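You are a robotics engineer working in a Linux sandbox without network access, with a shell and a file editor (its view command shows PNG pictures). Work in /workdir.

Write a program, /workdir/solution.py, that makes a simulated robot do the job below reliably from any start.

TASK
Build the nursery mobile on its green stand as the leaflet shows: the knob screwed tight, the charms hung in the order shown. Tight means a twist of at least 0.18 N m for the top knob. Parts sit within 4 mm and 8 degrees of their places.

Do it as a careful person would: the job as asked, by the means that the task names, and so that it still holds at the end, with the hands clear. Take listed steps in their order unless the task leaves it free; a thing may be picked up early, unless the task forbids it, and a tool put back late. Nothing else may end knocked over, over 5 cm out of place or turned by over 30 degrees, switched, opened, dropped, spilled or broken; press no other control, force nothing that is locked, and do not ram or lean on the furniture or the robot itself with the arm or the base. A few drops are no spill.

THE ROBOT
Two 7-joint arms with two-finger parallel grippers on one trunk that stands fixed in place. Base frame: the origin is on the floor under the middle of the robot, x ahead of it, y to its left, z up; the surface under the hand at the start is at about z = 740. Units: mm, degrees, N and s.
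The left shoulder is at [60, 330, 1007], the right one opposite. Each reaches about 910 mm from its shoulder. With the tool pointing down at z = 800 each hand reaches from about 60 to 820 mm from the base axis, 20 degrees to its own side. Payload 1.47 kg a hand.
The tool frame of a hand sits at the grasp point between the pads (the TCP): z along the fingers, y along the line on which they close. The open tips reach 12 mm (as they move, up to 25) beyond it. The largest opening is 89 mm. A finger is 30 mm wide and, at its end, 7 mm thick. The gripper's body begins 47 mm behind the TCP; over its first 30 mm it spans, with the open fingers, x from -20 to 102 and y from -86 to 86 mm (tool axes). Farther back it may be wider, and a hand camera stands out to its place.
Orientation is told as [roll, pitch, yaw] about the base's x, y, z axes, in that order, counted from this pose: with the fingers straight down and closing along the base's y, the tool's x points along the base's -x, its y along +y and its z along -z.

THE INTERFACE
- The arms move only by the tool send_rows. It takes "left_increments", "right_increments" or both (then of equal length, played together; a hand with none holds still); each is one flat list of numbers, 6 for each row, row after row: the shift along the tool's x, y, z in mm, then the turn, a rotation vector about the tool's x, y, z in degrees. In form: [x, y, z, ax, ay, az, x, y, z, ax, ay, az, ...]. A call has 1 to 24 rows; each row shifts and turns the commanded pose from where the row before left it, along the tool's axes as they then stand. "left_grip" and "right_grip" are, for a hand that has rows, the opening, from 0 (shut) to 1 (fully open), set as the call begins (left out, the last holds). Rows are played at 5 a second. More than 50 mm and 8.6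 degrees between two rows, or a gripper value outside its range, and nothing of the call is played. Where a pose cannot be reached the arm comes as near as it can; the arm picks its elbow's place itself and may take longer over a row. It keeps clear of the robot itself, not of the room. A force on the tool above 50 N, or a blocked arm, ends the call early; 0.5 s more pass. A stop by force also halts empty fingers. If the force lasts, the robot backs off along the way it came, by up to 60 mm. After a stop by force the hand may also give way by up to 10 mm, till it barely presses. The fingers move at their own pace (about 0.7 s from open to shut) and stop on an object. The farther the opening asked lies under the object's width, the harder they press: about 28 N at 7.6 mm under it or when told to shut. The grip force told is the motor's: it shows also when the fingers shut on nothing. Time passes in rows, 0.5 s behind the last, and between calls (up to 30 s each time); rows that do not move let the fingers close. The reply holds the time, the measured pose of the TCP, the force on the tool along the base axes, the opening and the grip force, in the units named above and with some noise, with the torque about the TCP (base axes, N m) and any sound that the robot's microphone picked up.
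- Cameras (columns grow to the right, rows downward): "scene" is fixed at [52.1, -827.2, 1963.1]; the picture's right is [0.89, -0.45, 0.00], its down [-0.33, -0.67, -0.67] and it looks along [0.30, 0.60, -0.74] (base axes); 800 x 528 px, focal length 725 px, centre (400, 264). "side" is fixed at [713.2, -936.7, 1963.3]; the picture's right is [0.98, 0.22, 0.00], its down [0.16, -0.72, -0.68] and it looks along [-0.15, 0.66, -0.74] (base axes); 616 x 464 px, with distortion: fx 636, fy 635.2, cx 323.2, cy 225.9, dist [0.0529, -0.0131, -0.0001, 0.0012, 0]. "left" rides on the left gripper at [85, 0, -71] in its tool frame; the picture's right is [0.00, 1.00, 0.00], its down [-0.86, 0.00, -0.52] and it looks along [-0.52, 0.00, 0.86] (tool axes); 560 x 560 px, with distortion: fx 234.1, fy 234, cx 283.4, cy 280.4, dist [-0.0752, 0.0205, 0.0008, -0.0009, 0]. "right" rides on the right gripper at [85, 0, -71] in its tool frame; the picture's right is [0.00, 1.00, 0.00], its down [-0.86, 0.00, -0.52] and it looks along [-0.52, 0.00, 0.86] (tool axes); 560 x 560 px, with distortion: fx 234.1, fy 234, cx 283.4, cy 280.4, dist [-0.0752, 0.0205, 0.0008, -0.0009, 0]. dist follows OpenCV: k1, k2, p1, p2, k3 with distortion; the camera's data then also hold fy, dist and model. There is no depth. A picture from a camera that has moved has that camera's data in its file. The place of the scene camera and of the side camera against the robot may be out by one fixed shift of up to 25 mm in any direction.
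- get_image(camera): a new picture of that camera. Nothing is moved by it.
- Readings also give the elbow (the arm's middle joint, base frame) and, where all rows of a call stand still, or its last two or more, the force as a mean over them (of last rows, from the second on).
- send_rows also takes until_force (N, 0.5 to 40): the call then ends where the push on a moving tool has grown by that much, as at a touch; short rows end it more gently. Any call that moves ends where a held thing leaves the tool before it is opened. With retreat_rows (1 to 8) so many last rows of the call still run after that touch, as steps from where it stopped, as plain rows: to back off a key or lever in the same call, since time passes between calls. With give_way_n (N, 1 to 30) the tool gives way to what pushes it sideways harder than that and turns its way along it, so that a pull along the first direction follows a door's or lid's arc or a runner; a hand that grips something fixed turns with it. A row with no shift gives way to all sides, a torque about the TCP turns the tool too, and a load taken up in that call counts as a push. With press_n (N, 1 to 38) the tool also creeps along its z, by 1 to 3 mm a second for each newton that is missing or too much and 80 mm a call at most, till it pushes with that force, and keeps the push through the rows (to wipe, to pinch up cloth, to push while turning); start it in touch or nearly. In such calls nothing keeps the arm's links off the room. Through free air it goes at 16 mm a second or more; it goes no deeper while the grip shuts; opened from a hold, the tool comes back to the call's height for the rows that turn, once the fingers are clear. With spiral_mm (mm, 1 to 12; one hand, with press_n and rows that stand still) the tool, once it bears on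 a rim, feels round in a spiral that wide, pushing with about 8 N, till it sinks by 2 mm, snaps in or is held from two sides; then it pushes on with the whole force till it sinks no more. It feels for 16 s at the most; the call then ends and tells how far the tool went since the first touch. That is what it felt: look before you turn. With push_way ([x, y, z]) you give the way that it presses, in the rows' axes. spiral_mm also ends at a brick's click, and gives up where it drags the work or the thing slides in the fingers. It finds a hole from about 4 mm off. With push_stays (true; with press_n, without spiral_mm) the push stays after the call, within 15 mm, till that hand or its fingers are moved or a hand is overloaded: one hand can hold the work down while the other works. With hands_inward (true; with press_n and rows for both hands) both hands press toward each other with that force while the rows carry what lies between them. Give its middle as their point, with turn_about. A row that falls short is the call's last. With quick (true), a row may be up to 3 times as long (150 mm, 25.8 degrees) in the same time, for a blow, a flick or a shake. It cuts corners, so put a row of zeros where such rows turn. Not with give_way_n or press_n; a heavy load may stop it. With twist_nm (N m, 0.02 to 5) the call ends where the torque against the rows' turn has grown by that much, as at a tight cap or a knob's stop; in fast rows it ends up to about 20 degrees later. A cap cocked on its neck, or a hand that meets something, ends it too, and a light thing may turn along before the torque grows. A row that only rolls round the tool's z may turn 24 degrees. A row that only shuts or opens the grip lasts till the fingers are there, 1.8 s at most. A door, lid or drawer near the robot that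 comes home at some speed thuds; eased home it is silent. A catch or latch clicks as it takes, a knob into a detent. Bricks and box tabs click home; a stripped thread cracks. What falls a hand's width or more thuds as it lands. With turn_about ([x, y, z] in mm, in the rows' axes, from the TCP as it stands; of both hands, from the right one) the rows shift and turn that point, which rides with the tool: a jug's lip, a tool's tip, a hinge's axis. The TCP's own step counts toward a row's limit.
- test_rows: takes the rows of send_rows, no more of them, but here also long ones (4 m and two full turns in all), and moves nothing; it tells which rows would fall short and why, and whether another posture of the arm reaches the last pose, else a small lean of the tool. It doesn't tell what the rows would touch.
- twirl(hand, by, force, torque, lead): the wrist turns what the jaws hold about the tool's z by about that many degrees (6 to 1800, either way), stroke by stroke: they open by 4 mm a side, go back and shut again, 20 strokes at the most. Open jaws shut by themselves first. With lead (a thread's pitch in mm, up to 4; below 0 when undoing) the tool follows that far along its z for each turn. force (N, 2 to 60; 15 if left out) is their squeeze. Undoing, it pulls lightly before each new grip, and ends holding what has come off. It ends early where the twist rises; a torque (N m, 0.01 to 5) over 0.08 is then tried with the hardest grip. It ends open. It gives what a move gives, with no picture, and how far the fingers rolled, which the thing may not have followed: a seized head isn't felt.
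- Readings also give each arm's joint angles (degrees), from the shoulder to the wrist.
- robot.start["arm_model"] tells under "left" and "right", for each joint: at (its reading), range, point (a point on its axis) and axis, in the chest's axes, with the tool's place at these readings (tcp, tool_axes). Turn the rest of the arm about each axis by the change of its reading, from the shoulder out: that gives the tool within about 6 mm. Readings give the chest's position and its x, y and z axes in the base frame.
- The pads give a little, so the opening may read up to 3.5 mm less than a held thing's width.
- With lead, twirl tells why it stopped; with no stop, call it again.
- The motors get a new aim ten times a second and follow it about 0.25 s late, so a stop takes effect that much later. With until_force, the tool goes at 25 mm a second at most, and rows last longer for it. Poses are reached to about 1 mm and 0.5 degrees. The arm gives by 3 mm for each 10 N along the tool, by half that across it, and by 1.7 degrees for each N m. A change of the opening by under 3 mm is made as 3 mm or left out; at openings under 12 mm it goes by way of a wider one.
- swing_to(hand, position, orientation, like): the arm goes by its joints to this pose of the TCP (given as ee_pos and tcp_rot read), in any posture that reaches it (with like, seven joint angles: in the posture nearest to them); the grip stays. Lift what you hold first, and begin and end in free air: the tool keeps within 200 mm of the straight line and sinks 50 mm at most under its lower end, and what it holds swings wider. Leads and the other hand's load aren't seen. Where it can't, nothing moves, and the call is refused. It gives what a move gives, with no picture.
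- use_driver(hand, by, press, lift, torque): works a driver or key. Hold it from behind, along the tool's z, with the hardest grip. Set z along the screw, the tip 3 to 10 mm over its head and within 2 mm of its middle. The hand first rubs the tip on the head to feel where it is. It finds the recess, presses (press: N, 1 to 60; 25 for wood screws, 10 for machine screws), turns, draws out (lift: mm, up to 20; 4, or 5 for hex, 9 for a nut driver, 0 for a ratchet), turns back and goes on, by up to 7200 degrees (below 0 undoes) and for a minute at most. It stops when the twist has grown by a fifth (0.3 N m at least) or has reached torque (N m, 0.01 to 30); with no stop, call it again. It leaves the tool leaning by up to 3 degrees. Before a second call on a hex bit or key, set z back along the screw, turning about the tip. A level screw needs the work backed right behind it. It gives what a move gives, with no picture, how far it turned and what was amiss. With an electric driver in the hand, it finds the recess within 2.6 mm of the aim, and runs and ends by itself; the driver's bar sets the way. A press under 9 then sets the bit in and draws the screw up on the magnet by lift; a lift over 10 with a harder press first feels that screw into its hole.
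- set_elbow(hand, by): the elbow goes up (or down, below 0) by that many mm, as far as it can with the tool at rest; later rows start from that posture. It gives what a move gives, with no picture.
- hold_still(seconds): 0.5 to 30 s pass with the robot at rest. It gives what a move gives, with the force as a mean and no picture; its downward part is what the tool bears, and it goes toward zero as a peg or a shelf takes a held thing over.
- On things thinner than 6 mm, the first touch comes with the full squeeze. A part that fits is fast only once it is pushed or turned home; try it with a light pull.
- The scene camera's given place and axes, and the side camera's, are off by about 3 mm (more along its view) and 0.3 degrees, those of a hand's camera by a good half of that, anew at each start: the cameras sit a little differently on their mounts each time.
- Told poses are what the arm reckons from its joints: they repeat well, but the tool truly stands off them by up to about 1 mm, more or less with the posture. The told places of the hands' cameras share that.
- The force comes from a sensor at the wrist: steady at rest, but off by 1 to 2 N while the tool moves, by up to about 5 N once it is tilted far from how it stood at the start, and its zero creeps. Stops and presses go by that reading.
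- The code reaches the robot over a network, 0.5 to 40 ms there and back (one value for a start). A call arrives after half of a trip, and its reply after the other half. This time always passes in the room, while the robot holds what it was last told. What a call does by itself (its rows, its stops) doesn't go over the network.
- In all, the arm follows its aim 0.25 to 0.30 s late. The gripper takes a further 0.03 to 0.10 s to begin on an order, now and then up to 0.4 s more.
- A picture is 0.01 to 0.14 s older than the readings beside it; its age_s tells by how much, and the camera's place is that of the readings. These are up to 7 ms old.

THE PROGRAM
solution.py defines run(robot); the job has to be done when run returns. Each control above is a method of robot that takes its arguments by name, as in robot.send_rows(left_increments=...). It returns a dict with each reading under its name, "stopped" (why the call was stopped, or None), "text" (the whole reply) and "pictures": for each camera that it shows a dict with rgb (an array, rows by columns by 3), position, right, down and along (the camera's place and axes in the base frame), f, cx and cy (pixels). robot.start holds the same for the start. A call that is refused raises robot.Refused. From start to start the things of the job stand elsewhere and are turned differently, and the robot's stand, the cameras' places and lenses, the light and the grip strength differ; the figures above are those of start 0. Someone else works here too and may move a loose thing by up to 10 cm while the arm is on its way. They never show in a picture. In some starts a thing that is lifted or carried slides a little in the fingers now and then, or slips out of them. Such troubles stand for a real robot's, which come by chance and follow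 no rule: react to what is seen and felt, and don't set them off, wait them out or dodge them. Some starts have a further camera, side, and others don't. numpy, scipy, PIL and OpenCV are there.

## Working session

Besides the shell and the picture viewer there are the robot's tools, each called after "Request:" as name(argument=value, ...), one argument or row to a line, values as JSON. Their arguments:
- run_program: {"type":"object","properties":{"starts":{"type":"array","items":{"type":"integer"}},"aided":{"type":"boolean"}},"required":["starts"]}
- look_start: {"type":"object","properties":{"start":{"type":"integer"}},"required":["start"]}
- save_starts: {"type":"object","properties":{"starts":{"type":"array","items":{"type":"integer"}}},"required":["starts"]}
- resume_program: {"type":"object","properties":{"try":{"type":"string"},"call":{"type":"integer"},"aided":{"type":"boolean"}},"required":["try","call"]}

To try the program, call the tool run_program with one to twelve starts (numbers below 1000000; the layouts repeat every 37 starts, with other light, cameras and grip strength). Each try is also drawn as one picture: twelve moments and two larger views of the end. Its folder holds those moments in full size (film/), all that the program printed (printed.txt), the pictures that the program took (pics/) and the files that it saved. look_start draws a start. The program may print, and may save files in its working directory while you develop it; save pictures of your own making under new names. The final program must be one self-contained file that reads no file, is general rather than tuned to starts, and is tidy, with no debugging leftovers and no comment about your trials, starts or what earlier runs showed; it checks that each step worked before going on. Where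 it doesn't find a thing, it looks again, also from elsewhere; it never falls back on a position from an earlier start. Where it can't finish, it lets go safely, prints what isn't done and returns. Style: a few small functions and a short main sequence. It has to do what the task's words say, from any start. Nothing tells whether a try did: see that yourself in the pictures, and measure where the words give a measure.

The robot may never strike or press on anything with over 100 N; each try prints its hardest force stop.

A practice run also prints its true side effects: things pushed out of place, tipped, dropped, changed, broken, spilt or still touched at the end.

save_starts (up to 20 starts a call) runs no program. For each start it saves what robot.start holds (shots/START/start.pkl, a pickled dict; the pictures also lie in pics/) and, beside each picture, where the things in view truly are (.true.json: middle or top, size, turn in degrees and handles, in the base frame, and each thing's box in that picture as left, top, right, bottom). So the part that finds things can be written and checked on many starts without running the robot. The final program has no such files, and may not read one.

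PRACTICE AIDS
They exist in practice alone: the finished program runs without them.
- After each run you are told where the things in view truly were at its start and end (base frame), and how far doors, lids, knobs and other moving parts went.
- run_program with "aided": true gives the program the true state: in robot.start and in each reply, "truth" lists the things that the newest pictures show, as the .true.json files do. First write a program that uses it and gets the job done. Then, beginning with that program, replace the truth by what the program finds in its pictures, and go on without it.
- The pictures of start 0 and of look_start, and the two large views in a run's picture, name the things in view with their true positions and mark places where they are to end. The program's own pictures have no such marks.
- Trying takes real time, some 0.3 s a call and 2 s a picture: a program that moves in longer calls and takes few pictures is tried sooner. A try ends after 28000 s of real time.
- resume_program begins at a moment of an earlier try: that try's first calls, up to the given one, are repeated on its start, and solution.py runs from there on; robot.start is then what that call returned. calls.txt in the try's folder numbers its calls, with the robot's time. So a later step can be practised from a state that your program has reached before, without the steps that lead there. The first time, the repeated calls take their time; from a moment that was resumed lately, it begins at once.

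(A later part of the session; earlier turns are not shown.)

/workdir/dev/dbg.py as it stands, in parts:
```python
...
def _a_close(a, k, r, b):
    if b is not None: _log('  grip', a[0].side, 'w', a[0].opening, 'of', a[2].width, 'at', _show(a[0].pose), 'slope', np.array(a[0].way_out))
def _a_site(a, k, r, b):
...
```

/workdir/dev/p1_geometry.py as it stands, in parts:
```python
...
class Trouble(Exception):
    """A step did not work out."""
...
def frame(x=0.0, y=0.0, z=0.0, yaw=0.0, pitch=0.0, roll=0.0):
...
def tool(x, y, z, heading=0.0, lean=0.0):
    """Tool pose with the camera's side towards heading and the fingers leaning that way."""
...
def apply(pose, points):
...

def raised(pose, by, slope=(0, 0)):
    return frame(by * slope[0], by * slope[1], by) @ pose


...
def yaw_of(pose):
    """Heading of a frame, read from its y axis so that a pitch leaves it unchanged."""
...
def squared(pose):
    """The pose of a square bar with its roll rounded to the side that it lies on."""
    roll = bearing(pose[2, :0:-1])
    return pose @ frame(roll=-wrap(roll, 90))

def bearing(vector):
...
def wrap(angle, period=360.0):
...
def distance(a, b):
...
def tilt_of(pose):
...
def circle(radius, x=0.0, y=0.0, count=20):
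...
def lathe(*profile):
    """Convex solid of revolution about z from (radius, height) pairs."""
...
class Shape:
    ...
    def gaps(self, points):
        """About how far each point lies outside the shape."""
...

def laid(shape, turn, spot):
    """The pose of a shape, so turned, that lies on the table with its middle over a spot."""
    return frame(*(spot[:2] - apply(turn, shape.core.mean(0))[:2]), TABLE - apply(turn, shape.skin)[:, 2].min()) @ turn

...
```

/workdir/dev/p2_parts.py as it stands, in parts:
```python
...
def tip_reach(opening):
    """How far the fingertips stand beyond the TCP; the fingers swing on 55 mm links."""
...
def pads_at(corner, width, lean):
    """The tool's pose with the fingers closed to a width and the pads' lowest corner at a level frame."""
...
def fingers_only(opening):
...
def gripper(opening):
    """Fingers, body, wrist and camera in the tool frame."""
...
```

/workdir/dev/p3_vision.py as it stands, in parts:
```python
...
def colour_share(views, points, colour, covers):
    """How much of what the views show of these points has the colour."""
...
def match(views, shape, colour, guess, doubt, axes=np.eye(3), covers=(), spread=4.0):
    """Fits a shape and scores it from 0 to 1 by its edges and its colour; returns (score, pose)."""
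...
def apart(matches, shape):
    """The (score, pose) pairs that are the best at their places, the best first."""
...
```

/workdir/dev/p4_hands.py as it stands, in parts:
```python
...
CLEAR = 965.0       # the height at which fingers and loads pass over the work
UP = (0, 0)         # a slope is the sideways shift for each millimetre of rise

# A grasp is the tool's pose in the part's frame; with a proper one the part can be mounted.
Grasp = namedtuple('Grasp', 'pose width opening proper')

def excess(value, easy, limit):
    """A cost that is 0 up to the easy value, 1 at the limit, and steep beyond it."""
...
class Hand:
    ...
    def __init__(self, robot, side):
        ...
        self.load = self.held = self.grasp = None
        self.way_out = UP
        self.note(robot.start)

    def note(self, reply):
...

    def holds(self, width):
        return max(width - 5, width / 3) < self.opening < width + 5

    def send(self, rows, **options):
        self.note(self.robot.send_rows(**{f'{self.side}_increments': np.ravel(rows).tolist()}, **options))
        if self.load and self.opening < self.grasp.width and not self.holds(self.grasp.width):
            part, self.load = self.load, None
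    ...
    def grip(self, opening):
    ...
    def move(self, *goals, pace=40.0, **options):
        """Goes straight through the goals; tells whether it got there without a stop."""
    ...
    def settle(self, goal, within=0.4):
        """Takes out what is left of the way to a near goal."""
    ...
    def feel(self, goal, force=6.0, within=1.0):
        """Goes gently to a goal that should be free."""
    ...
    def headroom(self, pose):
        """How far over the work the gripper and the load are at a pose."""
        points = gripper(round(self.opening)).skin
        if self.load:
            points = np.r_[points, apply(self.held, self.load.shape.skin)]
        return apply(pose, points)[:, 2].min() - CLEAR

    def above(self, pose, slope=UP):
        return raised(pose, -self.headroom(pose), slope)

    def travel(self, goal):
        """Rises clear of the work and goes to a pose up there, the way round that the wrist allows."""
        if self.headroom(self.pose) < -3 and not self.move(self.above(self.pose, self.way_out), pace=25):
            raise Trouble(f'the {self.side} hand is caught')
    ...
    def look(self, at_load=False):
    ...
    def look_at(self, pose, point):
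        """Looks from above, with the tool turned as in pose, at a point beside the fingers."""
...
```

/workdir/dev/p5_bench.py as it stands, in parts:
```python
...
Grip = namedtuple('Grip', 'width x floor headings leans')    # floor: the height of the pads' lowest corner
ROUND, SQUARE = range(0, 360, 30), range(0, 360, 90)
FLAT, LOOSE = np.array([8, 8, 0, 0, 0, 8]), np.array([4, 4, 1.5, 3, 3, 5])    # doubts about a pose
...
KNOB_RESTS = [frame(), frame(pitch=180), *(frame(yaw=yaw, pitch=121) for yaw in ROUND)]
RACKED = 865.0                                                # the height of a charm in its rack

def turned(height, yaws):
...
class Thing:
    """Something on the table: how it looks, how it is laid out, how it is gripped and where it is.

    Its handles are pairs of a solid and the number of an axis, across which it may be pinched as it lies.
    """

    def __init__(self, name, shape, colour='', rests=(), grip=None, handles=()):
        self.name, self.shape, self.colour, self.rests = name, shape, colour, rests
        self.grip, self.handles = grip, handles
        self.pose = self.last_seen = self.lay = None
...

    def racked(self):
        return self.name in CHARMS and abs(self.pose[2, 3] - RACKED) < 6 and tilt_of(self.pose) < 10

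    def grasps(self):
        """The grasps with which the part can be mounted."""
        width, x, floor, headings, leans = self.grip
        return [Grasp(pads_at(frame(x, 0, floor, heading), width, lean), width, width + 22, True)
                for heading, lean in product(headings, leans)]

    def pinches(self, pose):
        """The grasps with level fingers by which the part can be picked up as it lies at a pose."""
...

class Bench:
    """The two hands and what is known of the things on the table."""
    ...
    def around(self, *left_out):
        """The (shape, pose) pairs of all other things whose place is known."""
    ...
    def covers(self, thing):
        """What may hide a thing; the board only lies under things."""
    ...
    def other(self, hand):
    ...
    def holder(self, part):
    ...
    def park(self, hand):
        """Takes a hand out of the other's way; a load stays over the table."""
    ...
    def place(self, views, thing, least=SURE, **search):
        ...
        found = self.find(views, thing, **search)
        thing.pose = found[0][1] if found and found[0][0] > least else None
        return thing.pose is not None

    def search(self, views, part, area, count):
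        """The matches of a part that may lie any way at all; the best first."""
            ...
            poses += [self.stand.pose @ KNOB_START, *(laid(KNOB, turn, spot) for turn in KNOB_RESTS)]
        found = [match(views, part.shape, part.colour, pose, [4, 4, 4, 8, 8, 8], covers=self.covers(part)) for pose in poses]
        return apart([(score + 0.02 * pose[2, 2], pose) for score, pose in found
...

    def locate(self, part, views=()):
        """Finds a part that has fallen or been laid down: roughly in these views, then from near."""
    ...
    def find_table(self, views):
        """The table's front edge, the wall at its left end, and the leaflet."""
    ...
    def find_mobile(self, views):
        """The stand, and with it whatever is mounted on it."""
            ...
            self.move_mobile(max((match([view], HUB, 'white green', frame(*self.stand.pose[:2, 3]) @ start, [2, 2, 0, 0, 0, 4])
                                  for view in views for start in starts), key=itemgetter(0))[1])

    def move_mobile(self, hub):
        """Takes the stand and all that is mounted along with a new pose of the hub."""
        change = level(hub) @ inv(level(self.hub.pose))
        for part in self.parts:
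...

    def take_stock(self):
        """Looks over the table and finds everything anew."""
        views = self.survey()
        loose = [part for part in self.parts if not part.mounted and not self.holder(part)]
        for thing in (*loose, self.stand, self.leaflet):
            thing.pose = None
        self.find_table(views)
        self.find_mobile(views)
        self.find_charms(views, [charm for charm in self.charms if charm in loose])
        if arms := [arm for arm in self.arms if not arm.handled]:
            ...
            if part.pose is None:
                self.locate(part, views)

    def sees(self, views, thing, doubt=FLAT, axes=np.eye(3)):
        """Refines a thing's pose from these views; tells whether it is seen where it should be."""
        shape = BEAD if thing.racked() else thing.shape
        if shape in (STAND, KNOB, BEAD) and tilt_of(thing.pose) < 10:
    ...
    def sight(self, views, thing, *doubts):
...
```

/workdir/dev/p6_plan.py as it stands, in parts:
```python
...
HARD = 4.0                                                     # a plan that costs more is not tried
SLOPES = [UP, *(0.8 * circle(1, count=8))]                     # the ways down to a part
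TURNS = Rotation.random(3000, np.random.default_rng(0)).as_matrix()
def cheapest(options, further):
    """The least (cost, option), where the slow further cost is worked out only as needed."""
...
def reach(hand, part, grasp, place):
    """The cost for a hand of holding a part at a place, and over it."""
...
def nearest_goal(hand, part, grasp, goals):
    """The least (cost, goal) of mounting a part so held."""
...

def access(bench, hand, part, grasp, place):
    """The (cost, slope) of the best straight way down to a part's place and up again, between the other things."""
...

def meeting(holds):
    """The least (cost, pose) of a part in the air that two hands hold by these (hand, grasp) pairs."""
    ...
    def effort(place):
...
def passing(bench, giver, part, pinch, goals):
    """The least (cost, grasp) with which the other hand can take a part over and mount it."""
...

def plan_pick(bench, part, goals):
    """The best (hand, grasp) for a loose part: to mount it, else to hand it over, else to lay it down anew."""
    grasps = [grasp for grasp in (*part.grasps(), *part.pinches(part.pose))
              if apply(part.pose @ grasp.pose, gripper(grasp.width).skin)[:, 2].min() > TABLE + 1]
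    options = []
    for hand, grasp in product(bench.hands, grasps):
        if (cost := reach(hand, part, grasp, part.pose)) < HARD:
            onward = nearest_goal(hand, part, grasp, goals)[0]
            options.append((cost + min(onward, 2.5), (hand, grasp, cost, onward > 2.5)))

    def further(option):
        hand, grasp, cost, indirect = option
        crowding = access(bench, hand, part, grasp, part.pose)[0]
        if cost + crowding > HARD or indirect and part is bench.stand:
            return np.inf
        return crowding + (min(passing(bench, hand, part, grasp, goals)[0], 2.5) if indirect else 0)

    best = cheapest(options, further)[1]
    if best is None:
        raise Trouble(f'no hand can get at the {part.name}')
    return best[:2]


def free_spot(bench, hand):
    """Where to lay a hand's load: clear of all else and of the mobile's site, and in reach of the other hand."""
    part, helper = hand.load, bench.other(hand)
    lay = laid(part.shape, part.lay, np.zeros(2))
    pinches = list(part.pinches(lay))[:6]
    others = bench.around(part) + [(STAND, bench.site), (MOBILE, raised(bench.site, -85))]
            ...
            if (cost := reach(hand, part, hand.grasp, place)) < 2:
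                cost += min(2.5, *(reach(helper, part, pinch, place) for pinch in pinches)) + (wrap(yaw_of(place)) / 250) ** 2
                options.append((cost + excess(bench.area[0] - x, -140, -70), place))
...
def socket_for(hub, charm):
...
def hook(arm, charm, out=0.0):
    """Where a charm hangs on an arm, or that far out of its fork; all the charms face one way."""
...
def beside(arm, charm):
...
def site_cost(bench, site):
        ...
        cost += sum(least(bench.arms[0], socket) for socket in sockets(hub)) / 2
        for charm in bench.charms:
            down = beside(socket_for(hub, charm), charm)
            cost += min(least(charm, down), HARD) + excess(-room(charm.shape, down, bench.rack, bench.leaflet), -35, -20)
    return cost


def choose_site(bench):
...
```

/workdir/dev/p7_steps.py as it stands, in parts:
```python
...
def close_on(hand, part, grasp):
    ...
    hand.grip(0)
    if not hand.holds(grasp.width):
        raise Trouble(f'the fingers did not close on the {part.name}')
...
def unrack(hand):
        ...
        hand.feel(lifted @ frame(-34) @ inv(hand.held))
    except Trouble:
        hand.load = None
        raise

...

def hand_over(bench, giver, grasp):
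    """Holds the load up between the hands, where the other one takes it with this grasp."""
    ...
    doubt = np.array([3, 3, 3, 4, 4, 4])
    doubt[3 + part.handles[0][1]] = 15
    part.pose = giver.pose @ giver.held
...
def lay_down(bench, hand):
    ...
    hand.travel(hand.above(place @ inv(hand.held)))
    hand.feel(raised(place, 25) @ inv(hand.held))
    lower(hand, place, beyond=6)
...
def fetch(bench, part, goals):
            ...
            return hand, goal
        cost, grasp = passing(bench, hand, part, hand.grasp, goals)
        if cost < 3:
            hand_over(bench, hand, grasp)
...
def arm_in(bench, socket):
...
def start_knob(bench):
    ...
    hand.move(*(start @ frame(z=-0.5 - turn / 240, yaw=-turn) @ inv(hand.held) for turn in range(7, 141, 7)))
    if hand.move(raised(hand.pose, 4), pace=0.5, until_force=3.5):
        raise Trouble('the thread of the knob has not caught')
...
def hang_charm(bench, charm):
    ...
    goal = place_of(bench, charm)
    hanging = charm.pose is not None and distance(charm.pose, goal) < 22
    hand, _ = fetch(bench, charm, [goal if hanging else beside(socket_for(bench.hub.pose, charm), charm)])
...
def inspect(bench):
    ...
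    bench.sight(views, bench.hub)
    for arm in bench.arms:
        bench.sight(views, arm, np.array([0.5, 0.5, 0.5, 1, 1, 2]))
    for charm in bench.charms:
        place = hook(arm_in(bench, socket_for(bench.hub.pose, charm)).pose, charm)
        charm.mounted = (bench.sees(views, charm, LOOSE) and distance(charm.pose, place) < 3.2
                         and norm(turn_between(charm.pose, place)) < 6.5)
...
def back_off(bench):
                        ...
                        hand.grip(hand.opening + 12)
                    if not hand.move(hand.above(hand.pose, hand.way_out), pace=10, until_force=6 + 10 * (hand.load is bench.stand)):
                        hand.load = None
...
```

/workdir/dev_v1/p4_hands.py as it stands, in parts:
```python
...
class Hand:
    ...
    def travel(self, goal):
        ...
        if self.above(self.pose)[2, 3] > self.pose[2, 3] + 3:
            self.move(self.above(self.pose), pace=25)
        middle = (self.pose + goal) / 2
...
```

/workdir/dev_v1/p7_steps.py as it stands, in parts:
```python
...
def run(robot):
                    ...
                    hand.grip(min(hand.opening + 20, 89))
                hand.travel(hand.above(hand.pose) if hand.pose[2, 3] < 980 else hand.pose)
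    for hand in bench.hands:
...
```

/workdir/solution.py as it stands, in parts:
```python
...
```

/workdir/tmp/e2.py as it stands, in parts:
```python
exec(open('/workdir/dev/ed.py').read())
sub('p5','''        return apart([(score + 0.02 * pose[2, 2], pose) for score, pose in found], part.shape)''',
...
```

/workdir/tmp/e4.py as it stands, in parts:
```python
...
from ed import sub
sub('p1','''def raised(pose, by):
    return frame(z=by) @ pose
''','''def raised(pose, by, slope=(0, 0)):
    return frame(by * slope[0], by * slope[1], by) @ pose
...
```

```bash
cd /workdir && cp -r dev dev_v2 && cat > tmp/e3.py <<'E'
exec(open('/workdir/dev/ed.py').read())
# geometry
sub('p1','''def raised(pose, by, slope=(0, 0)):
    return frame(by * slope[0], by * slope[1], by) @ pose
''','''def raised(pose, by):
    return frame(z=by) @ pose
''')
sub('p1','bearing(pose[2, :0:-1])','bearing(pose[2, 2:0:-1])')
sub('p1','''def laid(shape, turn, spot):''','''def bottom(shape, pose):
    return apply(pose, shape.skin)[:, 2].min()


def laid(shape, turn, spot):''')
sub('p1','TABLE - apply(turn, shape.skin)[:, 2].min()) @ turn','TABLE - bottom(shape, turn)) @ turn')
# hands
sub('p4','''UP = (0, 0)         # a slope is the sideways shift for each millimetre of rise

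# A grasp is the tool's pose in the part's frame; with a proper one the part can be mounted.
Grasp = namedtuple('Grasp', 'pose width opening proper')''','''
# A grasp is the tool's pose in the part's frame. With a proper one the part can be mounted, with an
# exact one it can be handed over, and with any other it can only be laid down elsewhere.
Grasp = namedtuple('Grasp', 'pose width opening proper exact')''')
sub('p4','''        self.way_out = UP
        self.note(robot.start)''','''        self.note(robot.start)''')
sub('p4','''    def holds(self, width):
        return max(width - 5, width / 3) < self.opening < width + 5

''','')
sub('p4','if self.load and self.opening < self.grasp.width and not self.holds(self.grasp.width):','if self.load and self.opening < min(self.grasp.width / 3, 4):')
sub('p4','''        points = gripper(round(self.opening)).skin
        if self.load:
            points = np.r_[points, apply(self.held, self.load.shape.skin)]
        return apply(pose, points)[:, 2].min() - CLEAR

    def above(self, pose, slope=UP):
        return raised(pose, -self.headroom(pose), slope)
''','''        load = bottom(self.load.shape, pose @ self.held) if self.load else np.inf
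        return min(bottom(gripper(round(self.opening)), pose), load) - CLEAR

    def above(self, pose):
        return raised(pose, -self.headroom(pose))
''')
sub('p4','self.above(self.pose, self.way_out), pace=25','self.above(self.pose), pace=25')
sub('p4','''        self.way_out = UP
        if abs''','''        if abs''')
# bench
sub('p5','''ROUND, SQUARE = range(0, 360, 30), range(0, 360, 90)''','''Handle = namedtuple('Handle', 'solid axis headings')         # where a part may be pinched; headings count from its axis
ROUND, SQUARE, ACROSS = range(0, 360, 30), range(0, 360, 90), (0, 180)''')
sub('p5','''RACKED = 865.0                                                # the height of a charm in its rack''',
'''RACKED, HUNG = 865.0, 920.0                                   # the heights of a charm in its rack and on the mobile''')
sub('p5','''    """Something on the table: how it looks, how it is laid out, how it is gripped and where it is.

    Its handles are pairs of a solid and the number of an axis, across which it may be pinched as it lies.
    """

    def __init__(self, name, shape, colour='', rests=(), grip=None, handles=()):
        self.name, self.shape, self.colour, self.rests = name, shape, colour, rests
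        self.grip, self.handles = grip, handles''','''    """Something on the table: how it looks, how it is laid out, how it is gripped and where it is.

    Turned by flip, it looks nearly the same.
    """

    def __init__(self, name, shape, colour='', rests=(), grip=None, handles=(), flip=np.eye(4)):
        self.name, self.shape, self.colour, self.rests = name, shape, colour, rests
        self.grip, self.handles, self.flip = grip, handles, flip''')
sub('p5','''    def racked(self):
        return self.name in CHARMS and abs(self.pose[2, 3] - RACKED) < 6 and tilt_of(self.pose) < 10
''','''    def hangs_at(self, height):
        return self.name in CHARMS and abs(self.pose[2, 3] - height) < 6 and tilt_of(self.pose) < 12
''')
sub('p5','width, width + 22, True)','width, width + 22, True, True)')
s=open('/workdir/dev/p5_bench.py').read()
a=s.index('    def pinches(self'); b=s.index('class Bench:')
s=s[:a]+'''    def pinches(self, pose, others=()):
        """The grasps by which the part can be picked up as it lies at a pose, among other things."""
        for (solid, axis, headings), roll, lean in product(self.handles, (0, -30, 30), (0, 20, 40, 55)):
            points = apply(pose, solid)
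            for heading in headings:
                middle = frame(*points.mean(0), bearing(pose[:3, axis]) + heading, 0, roll)
                across = apply(inv(middle), points)[:, 1]
                width = round(np.ptp(across))
                if width > 66:
                    continue
                place = pads_at(middle @ frame(lean / 7.5, across.min() + width / 2, -7), width, lean)
                room = min(min(bottom(fingers, place) - TABLE, gap(fingers, place, others))
                           for fingers in (fingers_only(width), fingers_only(width + 15)))
                place = raised(place, max(0, 2.5 - room))
                if room > -4 and gap(gripper(width + 4), place, [(self.shape, pose)]) > 0:
                    yield Grasp(inv(pose) @ place, width, width + 15, False, headings is ACROSS and roll == 0)


def kit():
    """The stand, the hub, the knob, the arms and the charms."""
    stand = Thing('stand', STAND, 'green wood', turned(TABLE, [0]), Grip(26, 0, 128, ROUND, (0, 15, 30, 45)))
    hub = Thing('hub', HUB, 'white', turned(TABLE, range(0, 90, 10)), Grip(56, 0, 5, SQUARE, (0, 15, 30)),
                [Handle(HUB.solids[0], axis, ACROSS) for axis in range(3)], frame(z=22, roll=180))
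    knob = Thing('knob', KNOB, 'white', turned(TABLE, [0]), Grip(28, 0, 9.5, ROUND, (0, 15, 30)),
                 [Handle(KNOB.solids[0], 2, ACROSS)])
    bars = box((-7, 7), (-6, 6), (0, 8)), ARM.solids[0], box((88, 104), (-12, 12), (0, 8))
    arms = [Thing('arm', ARM, 'green', turned(770, range(-60, 61, 6)), Grip(12, 41.5, -6, [0], (0, 10, 20, 30)),
                  [Handle(bar, 0, ACROSS) for bar in bars], frame(z=8, roll=180)) for _ in range(4)]
    charms = [Thing(name, shape, name, (), Grip(16, 0, 4.5, [0], (15, 25, 35, 45)),
                    [Handle(lathe((1.5, -42), (1.5, 0)), 2, ACROSS), Handle(BEAD.solids[0], 2, ACROSS),
                     Handle(np.vstack(shape.solids[2:]), 2, ROUND)], frame(yaw=180))
              for name, shape in CHARMS.items()]
    return stand, hub, knob, arms, charms


'''+s[b:]
a=s.index("        found = [match(views, part.shape, part.colour, pose, [4, 4, 4, 8, 8, 8]"); b=s.index('    def locate(')
s=s[:a]+'''
        def trial(guess):
            score, pose = match(views, part.shape, part.colour, guess, [4, 4, 4, 8, 8, 8], covers=self.covers(part))
            return score * (bottom(part.shape, pose) > TABLE - 5), pose

        found = apart(map(trial, poses), part.shape)
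        return apart(found + [trial(pose @ part.flip) for _, pose in found[:1]], part.shape)

'''+s[b:]
open('/workdir/dev/p5_bench.py','w').write(s)
sub('p5','''                pose = found[0][1]
''','''                pose = found[0][1]
                if part is self.hub and tilt_of(pose) > 90:    # its sockets go right through
                    pose = pose @ part.flip
''')
sub('p5','BEAD if thing.racked() else','BEAD if thing.hangs_at(RACKED) else')
sub('p5','''                                  for view in views for start in starts), key=itemgetter(0))[1])
''','''                                  for view in views for start in starts), key=itemgetter(0))[1])
        for arm in self.arms:
            if arm.mounted and not self.knob.mounted:
                arm.mounted = colour_share(views, apply(arm.pose, ARM.core), 'green', self.covers(arm)) > 0.5
''')
sub('p5','''        loose = [part for part in self.parts if not part.mounted and not self.holder(part)]
        for thing in (*loose, self.stand, self.leaflet):
            thing.pose = None
        self.find_table(views)
        self.find_mobile(views)
''','''        self.forget(self.stand, self.leaflet)
        self.find_table(views)
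        self.find_mobile(views)
        loose = self.forget()
''')
sub('p5','''    def take_stock(self):''','''    def forget(self, *things):
        """Forgets where these things and the loose parts are; returns the latter."""
        loose = [part for part in self.parts if not part.mounted and not self.holder(part)]
        for thing in (*things, *loose):
            thing.pose = None
        return loose

    def take_stock(self):''')
sub('p5','''                self.locate(part, views)

''','''                self.locate(part, views)
        if self.knob in loose:    # on its stud it may have caught the thread, and must not be pulled at
            self.knob.mounted = distance(self.knob.pose, self.stand.pose @ KNOB_START) < 8 and tilt_of(self.knob.pose) < 10

''')
# plan
sub('p6','''SLOPES = [UP, *(0.8 * circle(1, count=8))]                     # the ways down to a part''',
'''WAYS = np.vstack([(0, 0, 65), *(np.c_[circle(out, count=12), np.full(12, 60)] for out in (50, 110, 170))])    # from a part''')
s=open('/workdir/dev/p6_plan.py').read()
a=s.index('def access('); b=s.index('def meeting(')
s=s[:a]+'''def access(bench, hand, part, grasp):
    """The least (cost, way) of bringing a part out from between the other things: along the way, then straight up."""
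    others, pose, shape = bench.around(part), part.pose @ grasp.pose, gripper(grasp.opening)

    def path(way, step):
        return [way * s for s in np.arange(0, 1, step / norm(way))] + [way + (0, 0, z) for z in range(0, 150, 2 * step)]

    def crowding(way):
        room = min(gap(fingers_only(grasp.opening), frame(*shift) @ pose, [(part.shape, part.pose)]) for shift in path(way, 6)[:7]) * 3
        for x, y, z in path(way, 20):
            room = min(room, gap(shape, frame(x, y, max(z, 10)) @ pose, others)) if room > 0 else room
        if room > 0 and part is not bench.stand and part.pose[2, 3] < RACKED - 10:
            swept = np.vstack([apply(frame(*shift) @ part.pose, part.shape.skin[::3]) for shift in path(way, 5)[7:]])
            room = min(room, *(other.gaps(apply(inv(place), swept)).min() + 5 for other, place in others))
        return excess(-room, -11, -3)

    def detour(way):
        out = frame(*way) @ pose
        return 0.5 + norm(way) / 200 + hand.effort(raised(out, 180)) + excess(bench.area[0] - out[0, 3], -80, 0)

    if gap(shape, raised(pose, 10), others) < 0:
        return np.inf, WAYS[0]
    return cheapest(((detour(way) if way[:2].any() else 0, way) for way in WAYS), crowding)


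'''+s[b:]
a=s.index('def plan_pick('); b=s.index('def free_spot(')
s=s[:a]+'''def plan_pick(bench, part, goals):
    """The best (hand, grasp) for a loose part: to mount it, else to hand it over, else to lay it down anew."""
    def options(grasps):
        for grasp, hand in product(grasps, bench.hands):
            cost = reach(hand, part, grasp, part.pose)
            if cost < HARD and bottom(gripper(grasp.width), part.pose @ grasp.pose) > TABLE + 1:
                onward = nearest_goal(hand, part, grasp, goals)[0]
                yield cost + min(onward, 2.5) + 2.5 * (not grasp.exact), (hand, grasp, cost, onward > 2.5)

    def further(option):
        hand, grasp, cost, indirect = option
        crowding = access(bench, hand, part, grasp)[0]
        if cost + crowding > HARD + 1 or indirect and part is bench.stand:
            return np.inf
        return crowding + (min(passing(bench, hand, part, grasp, goals)[0], 2.5) if indirect and grasp.exact else 0)

    plan = cheapest(options(part.grasps()), further)
    if plan[0] > 2.5:
        plan = min(plan, cheapest(options(part.pinches(part.pose, bench.around(part))), further), key=itemgetter(0))
    if plan[1] is None:
        raise Trouble(f'no hand can get at the {part.name}')
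    return plan[1][:2]


'''+s[b:]
open('/workdir/dev/p6_plan.py','w').write(s)
sub('p6','pinches = list(part.pinches(lay))[:6]','pinches = [pinch for pinch in part.pinches(lay) if pinch.exact][:6]')
sub('p6','cost += min(2.5, *(reach(helper, part, pinch, place) for pinch in pinches)) + (wrap(yaw_of(place)) / 250) ** 2',
 'cost += min([2.5, *(reach(helper, part, pinch, place) for pinch in pinches)]) + (wrap(yaw_of(place)) / 250) ** 2')
# steps
s=open('/workdir/dev/p7_steps.py').read()
a=s.index('    if not hand.holds(grasp.width):'); b=s.index('def hand_over(')
s=s[:a]+'''    if hand.opening < 1 or grasp.exact and abs(hand.opening - grasp.width) > 5:
        raise Trouble(f'the fingers did not close on the {part.name}')
    hand.load, hand.grasp, hand.held = part, grasp._replace(width=hand.opening), inv(hand.pose) @ part.pose
    hand.held[1, 3] = inv(grasp.pose)[1, 3]
    part.lay, part.pose = np.eye(4) if grasp.proper else part.pose, None


def way_out(part, way):
    """The first poses of a part that is picked up; the stand and a charm on the mobile stay where they are."""
    if part.hangs_at(RACKED):
        return [raised(part.pose, 8), raised(part.pose, 8) @ frame(-34)]
    return [] if part.shape is STAND or part.hangs_at(HUNG) else [frame(*way) @ part.pose]


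def pick(bench, part, hand, grasp):
    """Looks at a loose part, from far and from near, and picks it up; one that catches is left there."""
    bench.park(bench.other(hand))
    hand.grip(grasp.opening)
    if not part.handled:
        bench.sight([hand.look_at(part.pose @ grasp.pose, part.middle())], part)
    way, part.handled = access(bench, hand, part, grasp)[1], True
    door, near = frame(*way) @ part.pose @ grasp.pose, frame(*way / norm(way) * (65 if part is bench.stand else 34))
    hand.travel(hand.above(door))
    if way[:2].any():
        hand.feel(door)
    try:
        hand.feel(near @ part.pose @ grasp.pose)
        bench.sight([hand.look()], part)
        hand.settle(near @ part.pose @ grasp.pose, 1.0)
        poses = way_out(part, way)
        close_on(hand, part, grasp)
        for pose in poses:
            hand.feel(pose @ inv(hand.held), force=5, within=2)
    except Trouble:
        hand.load = None
        hand.grip(grasp.opening)
        if hand.pose[2, 3] < door[2, 3]:
            hand.move(door, pace=10, until_force=6)
        raise


'''+s[b:]
open('/workdir/dev/p7_steps.py','w').write(s)
sub('p7','''    except Trouble:
        taker.grip(grasp.opening)''','''    except Trouble:
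        taker.load, giver.grasp = None, giver.grasp._replace(exact=False)
        taker.grip(grasp.opening)''')
sub('p7','doubt[3 + part.handles[0][1]] = 15','doubt[3 + part.handles[0].axis] = 15')
sub('p7','hand.feel(raised(place, 25) @ inv(hand.held))','hand.feel(raised(place, 50) @ inv(hand.held))')
sub('p7','''        cost, grasp = passing(bench, hand, part, hand.grasp, goals)
        if cost < 3:''','''        cost, grasp = passing(bench, hand, part, hand.grasp, goals)
        if cost < 3 and hand.grasp.exact:''')
sub('p7','raised(hand.pose, 4), pace=0.5','raised(hand.pose, 12), pace=0.7')
sub('p7','hand.above(hand.pose, hand.way_out), pace=10','hand.above(hand.pose), pace=10')
sub('p7','''    hanging = charm.pose is not None and distance(charm.pose, goal) < 22''','''    hanging = charm.pose is not None and charm.hangs_at(HUNG) and distance(charm.pose, goal) < 22''')
sub('p7','''    for arm in bench.arms:
        bench.sight(views, arm, np.array([0.5, 0.5, 0.5, 1, 1, 2]))
    for charm in bench.charms:
        place = hook(arm_in(bench, socket_for(bench.hub.pose, charm)).pose, charm)
''','''    for charm in bench.charms:
        arm = arm_in(bench, socket_for(bench.hub.pose, charm))
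        arm.pose = socket_for(bench.hub.pose, charm)
        bench.sight(views, arm, np.array([0.5, 0.5, 0.5, 1, 1, 2]))
        charm.pose = place = hook(arm.pose, charm)
''')
sub('dbg',", 'slope', np.array(a[0].way_out))",", 'exact' if a[2].exact else 'ROUGH')")
sub('x_fix','hand.above(hand.pose, hand.way_out)','hand.above(hand.pose)')
E
python3 tmp/e3.py && cat > tmp/k7.py <<'E'
exec(open('/workdir/tmp/k4.py').read().split("if __name__")[0])
for run,i,name in CASES+[('018_start40',55,'heart'),('018_start41',86,'heart'),('018_start41',127,'cloud'),('018_start42',107,'cloud'),('018_start43',51,'heart')]:
    S,b,part=case(run,i,name); t=time.time()
    goals=[beside(socket_for(b.hub.pose,part),part)]
    try:
        h,g=plan_pick(b,part,goals); c,w=access(b,h,part,g)
        print(run,name,h.side,g.width,g.exact,show(part.pose@g.pose),'%.1f'%c,w,'%.0fs'%(time.time()-t))
    except Trouble as e: print(run,e,'%.0fs'%(time.time()-t))
E
python3 tmp/k7.py
```

```text
Traceback (most recent call last):
  File "/workdir/tmp/k7.py", line 1, in <module>
    exec(open('/workdir/tmp/k4.py').read().split("if __name__")[0])
    ~~~~^^^^^^^^^^^^^^^^^^^^^^^^^^^^^^^^^^^^^^^^^^^^^^^^^^^^^^^^^^^
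  File "<string>", line 1
    exec(open('/workdir/tmp/k3.py').read().split("
                                                 ^
SyntaxError: unterminated string literal (detected at line 1)
```

```bash
cd /workdir && cat >> dev/t.py <<'E'
class R: start=pickle.load(open('/workdir/shots/0/start.pkl','rb'))
def bench_at(S,i):
    b=Bench(R)
    for t,(n,p,m) in zip(b.things,S[i]['things']): t.pose,t.mounted=p,m
    b.area=(350,900,-600,650); b.site=b.stand.pose
    return b
def case(run,i,name):
    S=shots(run); k=next(j for j in range(i+1,len(S)) if all(p is not None for n,p,m in S[j]['things'] if n==name))
    b=bench_at(S,k)
    for t,(n,p,m) in zip(b.things,S[i]['things']):
        if p is not None: t.pose=p
    return S,b,[t for t in b.parts if t.name==name][0]
E
cat > tmp/k7.py <<'E'
exec(open('/workdir/dev/t.py').read())
CASES=[('018_start40',66,'heart'),('018_start41',109,'moon'),('018_start42',71,'heart'),('018_start42',89,'moon'),('017_start46',104,'heart')]
for run,i,name in CASES+[('018_start40',55,'heart'),('018_start41',86,'heart'),('018_start41',127,'cloud'),('018_start42',107,'cloud'),('018_start43',51,'heart')]:
    S,b,part=case(run,i,name); t=time.time()
    goals=[beside(socket_for(b.hub.pose,part),part)]
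    try:
        h,g=plan_pick(b,part,goals); c,w=access(b,h,part,g)
        print(run,name,h.side,g.width,g.exact,show(part.pose@g.pose),'%.1f'%c,w,'%.0fs'%(time.time()-t))
    except Trouble as e: print(run,e,'%.0fs'%(time.time()-t))
E
python3 tmp/k7.py
```

```text
018_start40 no hand can get at the heart 1s
018_start41 no hand can get at the moon 1s
018_start42 heart left 49 False [574.   -70.43 798.47 -10.83 -40.   180.  ] 0.9 [-50.   0.  60.] 7s
018_start42 moon left 48 False [ 549.42 -213.07  794.15  -58.45  -33.83 -143.  ] 0.5 [ 0.  0. 65.] 16s
017_start46 no hand can get at the heart 1s
018_start40 heart right 18 False [ 560.66 -414.91  784.52   92.81  -45.19  134.81] 0.2 [ 0.  0. 65.] 3s
018_start41 heart left 16 True [499.66  78.46 769.94 -89.3  -55.   180.  ] 1.1 [  0. 110.  60.] 3s
018_start41 cloud right 16 True [ 480.85 -429.95  781.94   88.45  -55.    180.  ] 0.3 [ 0.  0. 65.] 5s
018_start42 cloud right 21 False [568.51 -75.69 868.94  22.76 -33.83 143.  ] 1.0 [-25.   43.3  60. ] 15s
018_start43 heart left 3 True [ 465.16 -170.14  771.93  -32.37  -40.    180.  ] 0.1 [ 0.  0. 65.] 5s
```

```bash
cd /workdir && cat > tmp/k8.py <<'E'
exec(open('/workdir/dev/t.py').read())
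CASES=[('018_start40',66,'heart'),('018_start41',109,'moon'),('017_start46',104,'heart')]
for run,i,name in CASES:
    S,b,part=case(run,i,name); print(run,show(part.pose),'bottom',bottom(part.shape,part.pose), 'rack',show(b.rack.pose)[:4],'stand',show(b.stand.pose)[:4])
    rows=[]
    for g in part.pinches(part.pose,b.around(part)):
        p=part.pose@g.pose
        r=min((gap(gripper(g.opening),raised(p,10),[(t.shape,t.pose)]),t.name) for t in b.things if t is not part and t.pose is not None)
        rows.append((r,g.width,show(p),min(reach(h,part,g,part.pose) for h in b.hands),bottom(gripper(g.width),p)))
    print(len(rows))
    for r in sorted(rows,key=lambda r:-r[0][0])[:5]: print('  %.0f %s'%r[0],r[1],r[2],'reach %.1f bottom %.0f'%r[3:])
E
python3 tmp/k8.py
```

```text
018_start40 [ 612.05 -430.49  759.12  179.78   86.02  -52.47] bottom 750.9859871755351 rack [ 664.86 -336.24  865.    -29.94] stand [ 513.   -163.48  740.     -5.41]
33
  -9 star 49 [ 643.54 -377.79  780.58   -7.68  -55.    180.  ] reach 0.6 bottom 757
  -10 rack 49 [ 656.55 -379.98  780.58  172.32  -55.    180.  ] reach 108.7 bottom 757
  -11 rack 3 [ 624.88 -413.89  779.5  -127.68    0.   -180.  ] reach 0.1 bottom 755
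  -15 rack 49 [ 654.18 -385.05  782.11  112.32  -40.    180.  ] reach 20.9 bottom 757
  -15 star 49 [ 653.13 -382.51  781.23  112.32  -20.    180.  ] reach 5.4 bottom 756
018_start41 [ 540.97   -6.64  748.88 -157.29   80.85   83.3 ] bottom 741.0213602553379 rack [ 512.05 -294.63  865.     -5.03] stand [609.44  40.4  740.    16.04]
20
  3 rack 39 [578.51 -73.43 769.31 119.33 -55.   180.  ] reach 0.9 bottom 745
  -0 arm 39 [577.48 -71.6  771.08 119.33 -40.   180.  ] reach 0.3 bottom 745
  -4 hub 48 [578.34 -68.09 769.37  89.33 -20.   180.  ] reach 0.1 bottom 744
  -9 arm 50 [577.27 -68.98 769.08  59.33 -20.   180.  ] reach 0.1 bottom 744
  -10 arm 48 [578.36 -66.07 765.27  89.33   0.   180.  ] reach 0.0 bottom 742
017_start46 [ 624.52 -136.96  757.41  121.54   87.02   76.86] bottom 749.5182756763668 rack [ 564.35 -239.45  865.     -7.26] stand [621.67  58.54 740.    21.46]
25
  1 rack 16 [ 643.92 -131.64  776.35  -99.81  -45.19  134.81] reach 110.6 bottom 748
  0 rack 16 [ 643.05 -134.03  780.24 -112.58  -33.83  143.  ] reach 95.3 bottom 749
  -5 rack 49 [ 575.96 -180.65  782.39   14.66  -40.    180.  ] reach 0.2 bottom 757
  -9 rack 49 [ 586.26 -184.96  781.38  164.66  -55.    180.  ] reach 54.8 bottom 758
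  -10 rack 49 [ 574.14 -181.12  780.63   14.66  -55.    180.  ] reach 0.6 bottom 757
```

```bash
cd /workdir && cat > dev/x_drag.py <<'E'

def drag(bench, part):
    """Draws a part that no grasp fits into the open, with the shut fingertips pressed onto it."""
    core, others = apply(part.pose, part.shape.core), bench.around(part)
    top = frame(*np.median(core, 0)[:2], np.percentile(core[:, 2], 90) + 6)
    options = []
    for hand, heading, lean, turn in product(bench.hands, range(0, 360, 15), (35, 52), (90, -90)):
        start = top @ tool(0, 0, 0, heading, lean) @ frame(z=-tip_reach(0), yaw=turn)
        end = frame(*apply(frame(yaw=heading), (-100, 0, 0))) @ start
        cost = hand.effort(start) + hand.effort(raised(end, 200)) + excess(bench.area[0] + 100 * np.cos(np.radians(heading)) - top[0, 3], -100, -50)
        options.append((cost, (hand, start, end)))

    def crowding(option):
        _, start, end = option
        poses = [raised(start, 8), (start + end) / 2, *(raised(end, z) for z in range(0, 201, 50))]
        return (excess(-min(gap(gripper(0), pose, others) for pose in poses), -11, -2)
                + excess(-gap(part.shape, end @ inv(start) @ part.pose, others), -30, 0))

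    cost, (hand, start, end) = cheapest(options, crowding)
    return cost, hand, start, end
E
cat > tmp/k9.py <<'E'
exec(open('/workdir/dev/t.py').read()); exec(open('/workdir/dev/x_drag.py').read())
CASES=[('018_start40',66,'heart'),('018_start41',109,'moon'),('017_start46',104,'heart'),('018_start42',71,'heart'),('018_start42',89,'moon')]
for run,i,name in CASES:
    S,b,part=case(run,i,name); t=time.time()
    c,h,s,e=drag(b,part); print(run,name,'%.1f'%c,h.side,show(s),(e-s)[:2,3],'%.0fs'%(time.time()-t),[round(gap(gripper(0),p,b.around(part))) for p in (s,raised(s,8),e)])
    pickle.dump((h.side,s,e),open(f'tmp/drag_{run}.pkl','wb'))
E
python3 tmp/k9.py
```

```text
018_start40 heart 11.3 right [ 629.32 -378.35  780.92 -105.     -0.   -128.  ] [-96.59  25.88] 1s [-3, -3, 3]
018_start41 moon 0.3 right [ 570.3   -69.63  772.9    30.      0.   -128.  ] [ 50.  -86.6] 2s [11, 6, 31]
017_start46 heart 13.7 left [ 563.18 -178.4   780.39  -90.      0.   -128.  ] [-100.    0.] 3s [-2, -3, 29]
018_start42 heart 0.0 left [ 565.81  -65.89  819.01  -90.      0.   -145.  ] [-100.    0.] 0s [16, 12, 70]
018_start42 moon 0.0 left [ 545.89 -191.79  796.21  -90.      0.   -145.  ] [-100.    0.] 0s [16, 17, 61]
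```

```bash
cd /workdir && cat > tmp/k9.py <<'E'
exec(open('/workdir/dev/t.py').read()); src=open('/workdir/dev/x_drag.py').read()
CASES=[('018_start40',66,'heart'),('017_start46',104,'heart')]
for leans in ('(35, 52)','(45, 60)'):
  exec(src.replace('(35, 52)',leans))
  for run,i,name in CASES:
    S,b,part=case(run,i,name); t=time.time()
    c,h,s,e=drag(b,part); print(run,name,'%.1f'%c,h.side,show(s),(e-s)[:2,3],'bottom %.0f'%bottom(gripper(0),s),sorted((round(gap(gripper(0),raised(s,8),[(t.shape,t.pose)])),t.name) for t in b.things if t is not part and t.pose is not None)[:3])
E
python3 tmp/k9.py; python3 - <<'E'
import cv2,glob
a=cv2.imread('/workdir/runs/018_start43/film.png'); print(a.shape)
print(glob.glob('/workdir/runs/018_start43/film/*')[:3])
E
```

```text
018_start40 heart 11.3 right [ 629.32 -378.35  780.92 -105.     -0.   -128.  ] [-96.59  25.88] bottom 760 [(-3, 'arm'), (-3, 'star'), (6, 'rack')]
017_start46 heart 13.7 left [ 563.18 -178.4   780.39  -90.      0.   -128.  ] [-100.    0.] bottom 760 [(-3, 'cloud'), (4, 'rack'), (13, 'star')]
018_start40 heart 12.5 right [ 627.49 -388.77  778.1   -75.      0.   -120.  ] [-96.59 -25.88] bottom 760 [(-3, 'star'), (2, 'rack'), (56, 'arm')]
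017_start46 heart 8.2 left [ 562.   -183.85  777.57  -75.      0.   -120.  ] [-96.59 -25.88] bottom 759 [(0, 'cloud'), (2, 'star'), (10, 'moon')]
(1000, 1280, 3)
['/workdir/runs/018_start43/film/07_241s.png', '/workdir/runs/018_start43/film/01_24s.png', '/workdir/runs/018_start43/film/02_59s.png']
```

```bash
cd /workdir && sed -i 's/core, others = apply(part.pose, part.shape.core), bench.around(part)/core = apply(part.pose, part.shape.core)\n    others = bench.around(part, *(charm for charm in bench.charms if charm.pose is not None and charm.hangs_at(RACKED)))/; s/(35, 52)/(35, 50, 60)/' dev/x_drag.py && cat > tmp/k9.py <<'E'
exec(open('/workdir/dev/t.py').read()); exec(open('/workdir/dev/x_drag.py').read())
run,i,name=sys.argv[1],int(sys.argv[2]),sys.argv[3]
S,b,part=case(run,i,name)
c,h,s,e=drag(b,part); print(run,name,'%.1f'%c,h.side,show(s),(e-s)[:2,3])
src=''.join(open(f).read() for f in sorted(glob.glob('/workdir/dev/p[1-5]_*.py')))
open('/workdir/solution.py','w').write(src+f'''
def run(robot):
    b=Bench(robot); hand=b.{h.side}; start=np.array({s.tolist()}); end=np.array({e.tolist()})
    b.park(b.other(hand)); hand.grip(0)
    hand.travel(hand.above(end)); hand.feel(raised(end,10)); hand.feel(raised(start,10))
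    hand.move(raised(start,-12),pace=2,until_force=3); print(hand.pose[:3,3],start[:3,3],hand.stopped)
    hand.move(end@inv(start)@hand.pose,pace=6,press_n=4,push_way=(-hand.pose[2,:3]).tolist()); print(hand.pose[:3,3],hand.stopped)
    b.park(hand)
''')
E
python3 tmp/k9.py 017_start46 104 heart
```

```text
017_start46 heart 0.9 left [ 564.1  -167.86  777.57 -120.      0.   -120.  ] [-86.6  50. ]
```

Request:
resume_program(
  try="017_start46",
  call=432,
  aided=true,
)

```text
start 46: the program ran to its end; ended at 910 s after 10 calls; force stops 0; side effects: none; picture: runs/020_start46/film.png
truly, at the start (base frame, mm): mobile stand middle [623.0, 58.0, 835.0], turned 2.0 degrees; mobile hub middle [512.0, 189.0, 751.0], turned -21.0 degrees; mobile arm middle [705.0, 429.0, 766.0], turned -9.0 degrees; mobile arm middle [697.0, 380.0, 766.0], turned -9.0 degrees; mobile arm middle [689.0, 330.0, 766.0], turned -9.0 degrees; mobile arm middle [681.0, 281.0, 766.0], turned -9.0 degrees; star charm middle [561.0, -274.0, 828.0], turned -97.0 degrees; cloud charm middle [578.0, -143.0, 832.0], turned -97.0 degrees; moon charm middle [553.0, -339.0, 827.0], turned -97.0 degrees; heart charm middle [569.0, -209.0, 827.0], turned -97.0 degrees; top knob middle [491.0, 317.0, 756.0], turned 116.0 degrees; charm stand middle [555.0, -240.0, 804.0], turned 173.0 degrees
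truly, at the end (base frame, mm): mobile stand middle [622.0, 58.0, 835.0], turned 2.0 degrees; mobile hub middle [622.0, 58.0, 901.0], turned -68.0 degrees; mobile arm middle [594.0, 127.0, 908.0], turned 112.0 degrees; mobile arm middle [692.0, 85.0, 908.0], turned 22.0 degrees; mobile arm middle [553.0, 30.0, 908.0], turned -158.0 degrees; mobile arm middle [650.0, -12.0, 908.0], turned -68.0 degrees; star charm middle [561.0, -274.0, 828.0], turned -97.0 degrees; cloud charm middle [577.0, -142.0, 832.0], turned -53.0 degrees; moon charm middle [553.0, -339.0, 827.0], turned -97.0 degrees; heart charm middle [586.0, -160.0, 757.0], turned -58.0 degrees; top knob middle [622.0, 58.0, 935.0], turned -56.0 degrees
[ 564.  -167.7  781.8] [ 564.10246423 -167.85659742  777.57305768] stopped in row 6 (left hand): the force on the tool changed by as much as was asked; the commanded pose now lies on the row's line, as far along as the tool got
[ 479.3 -119.1  765.5] None
```

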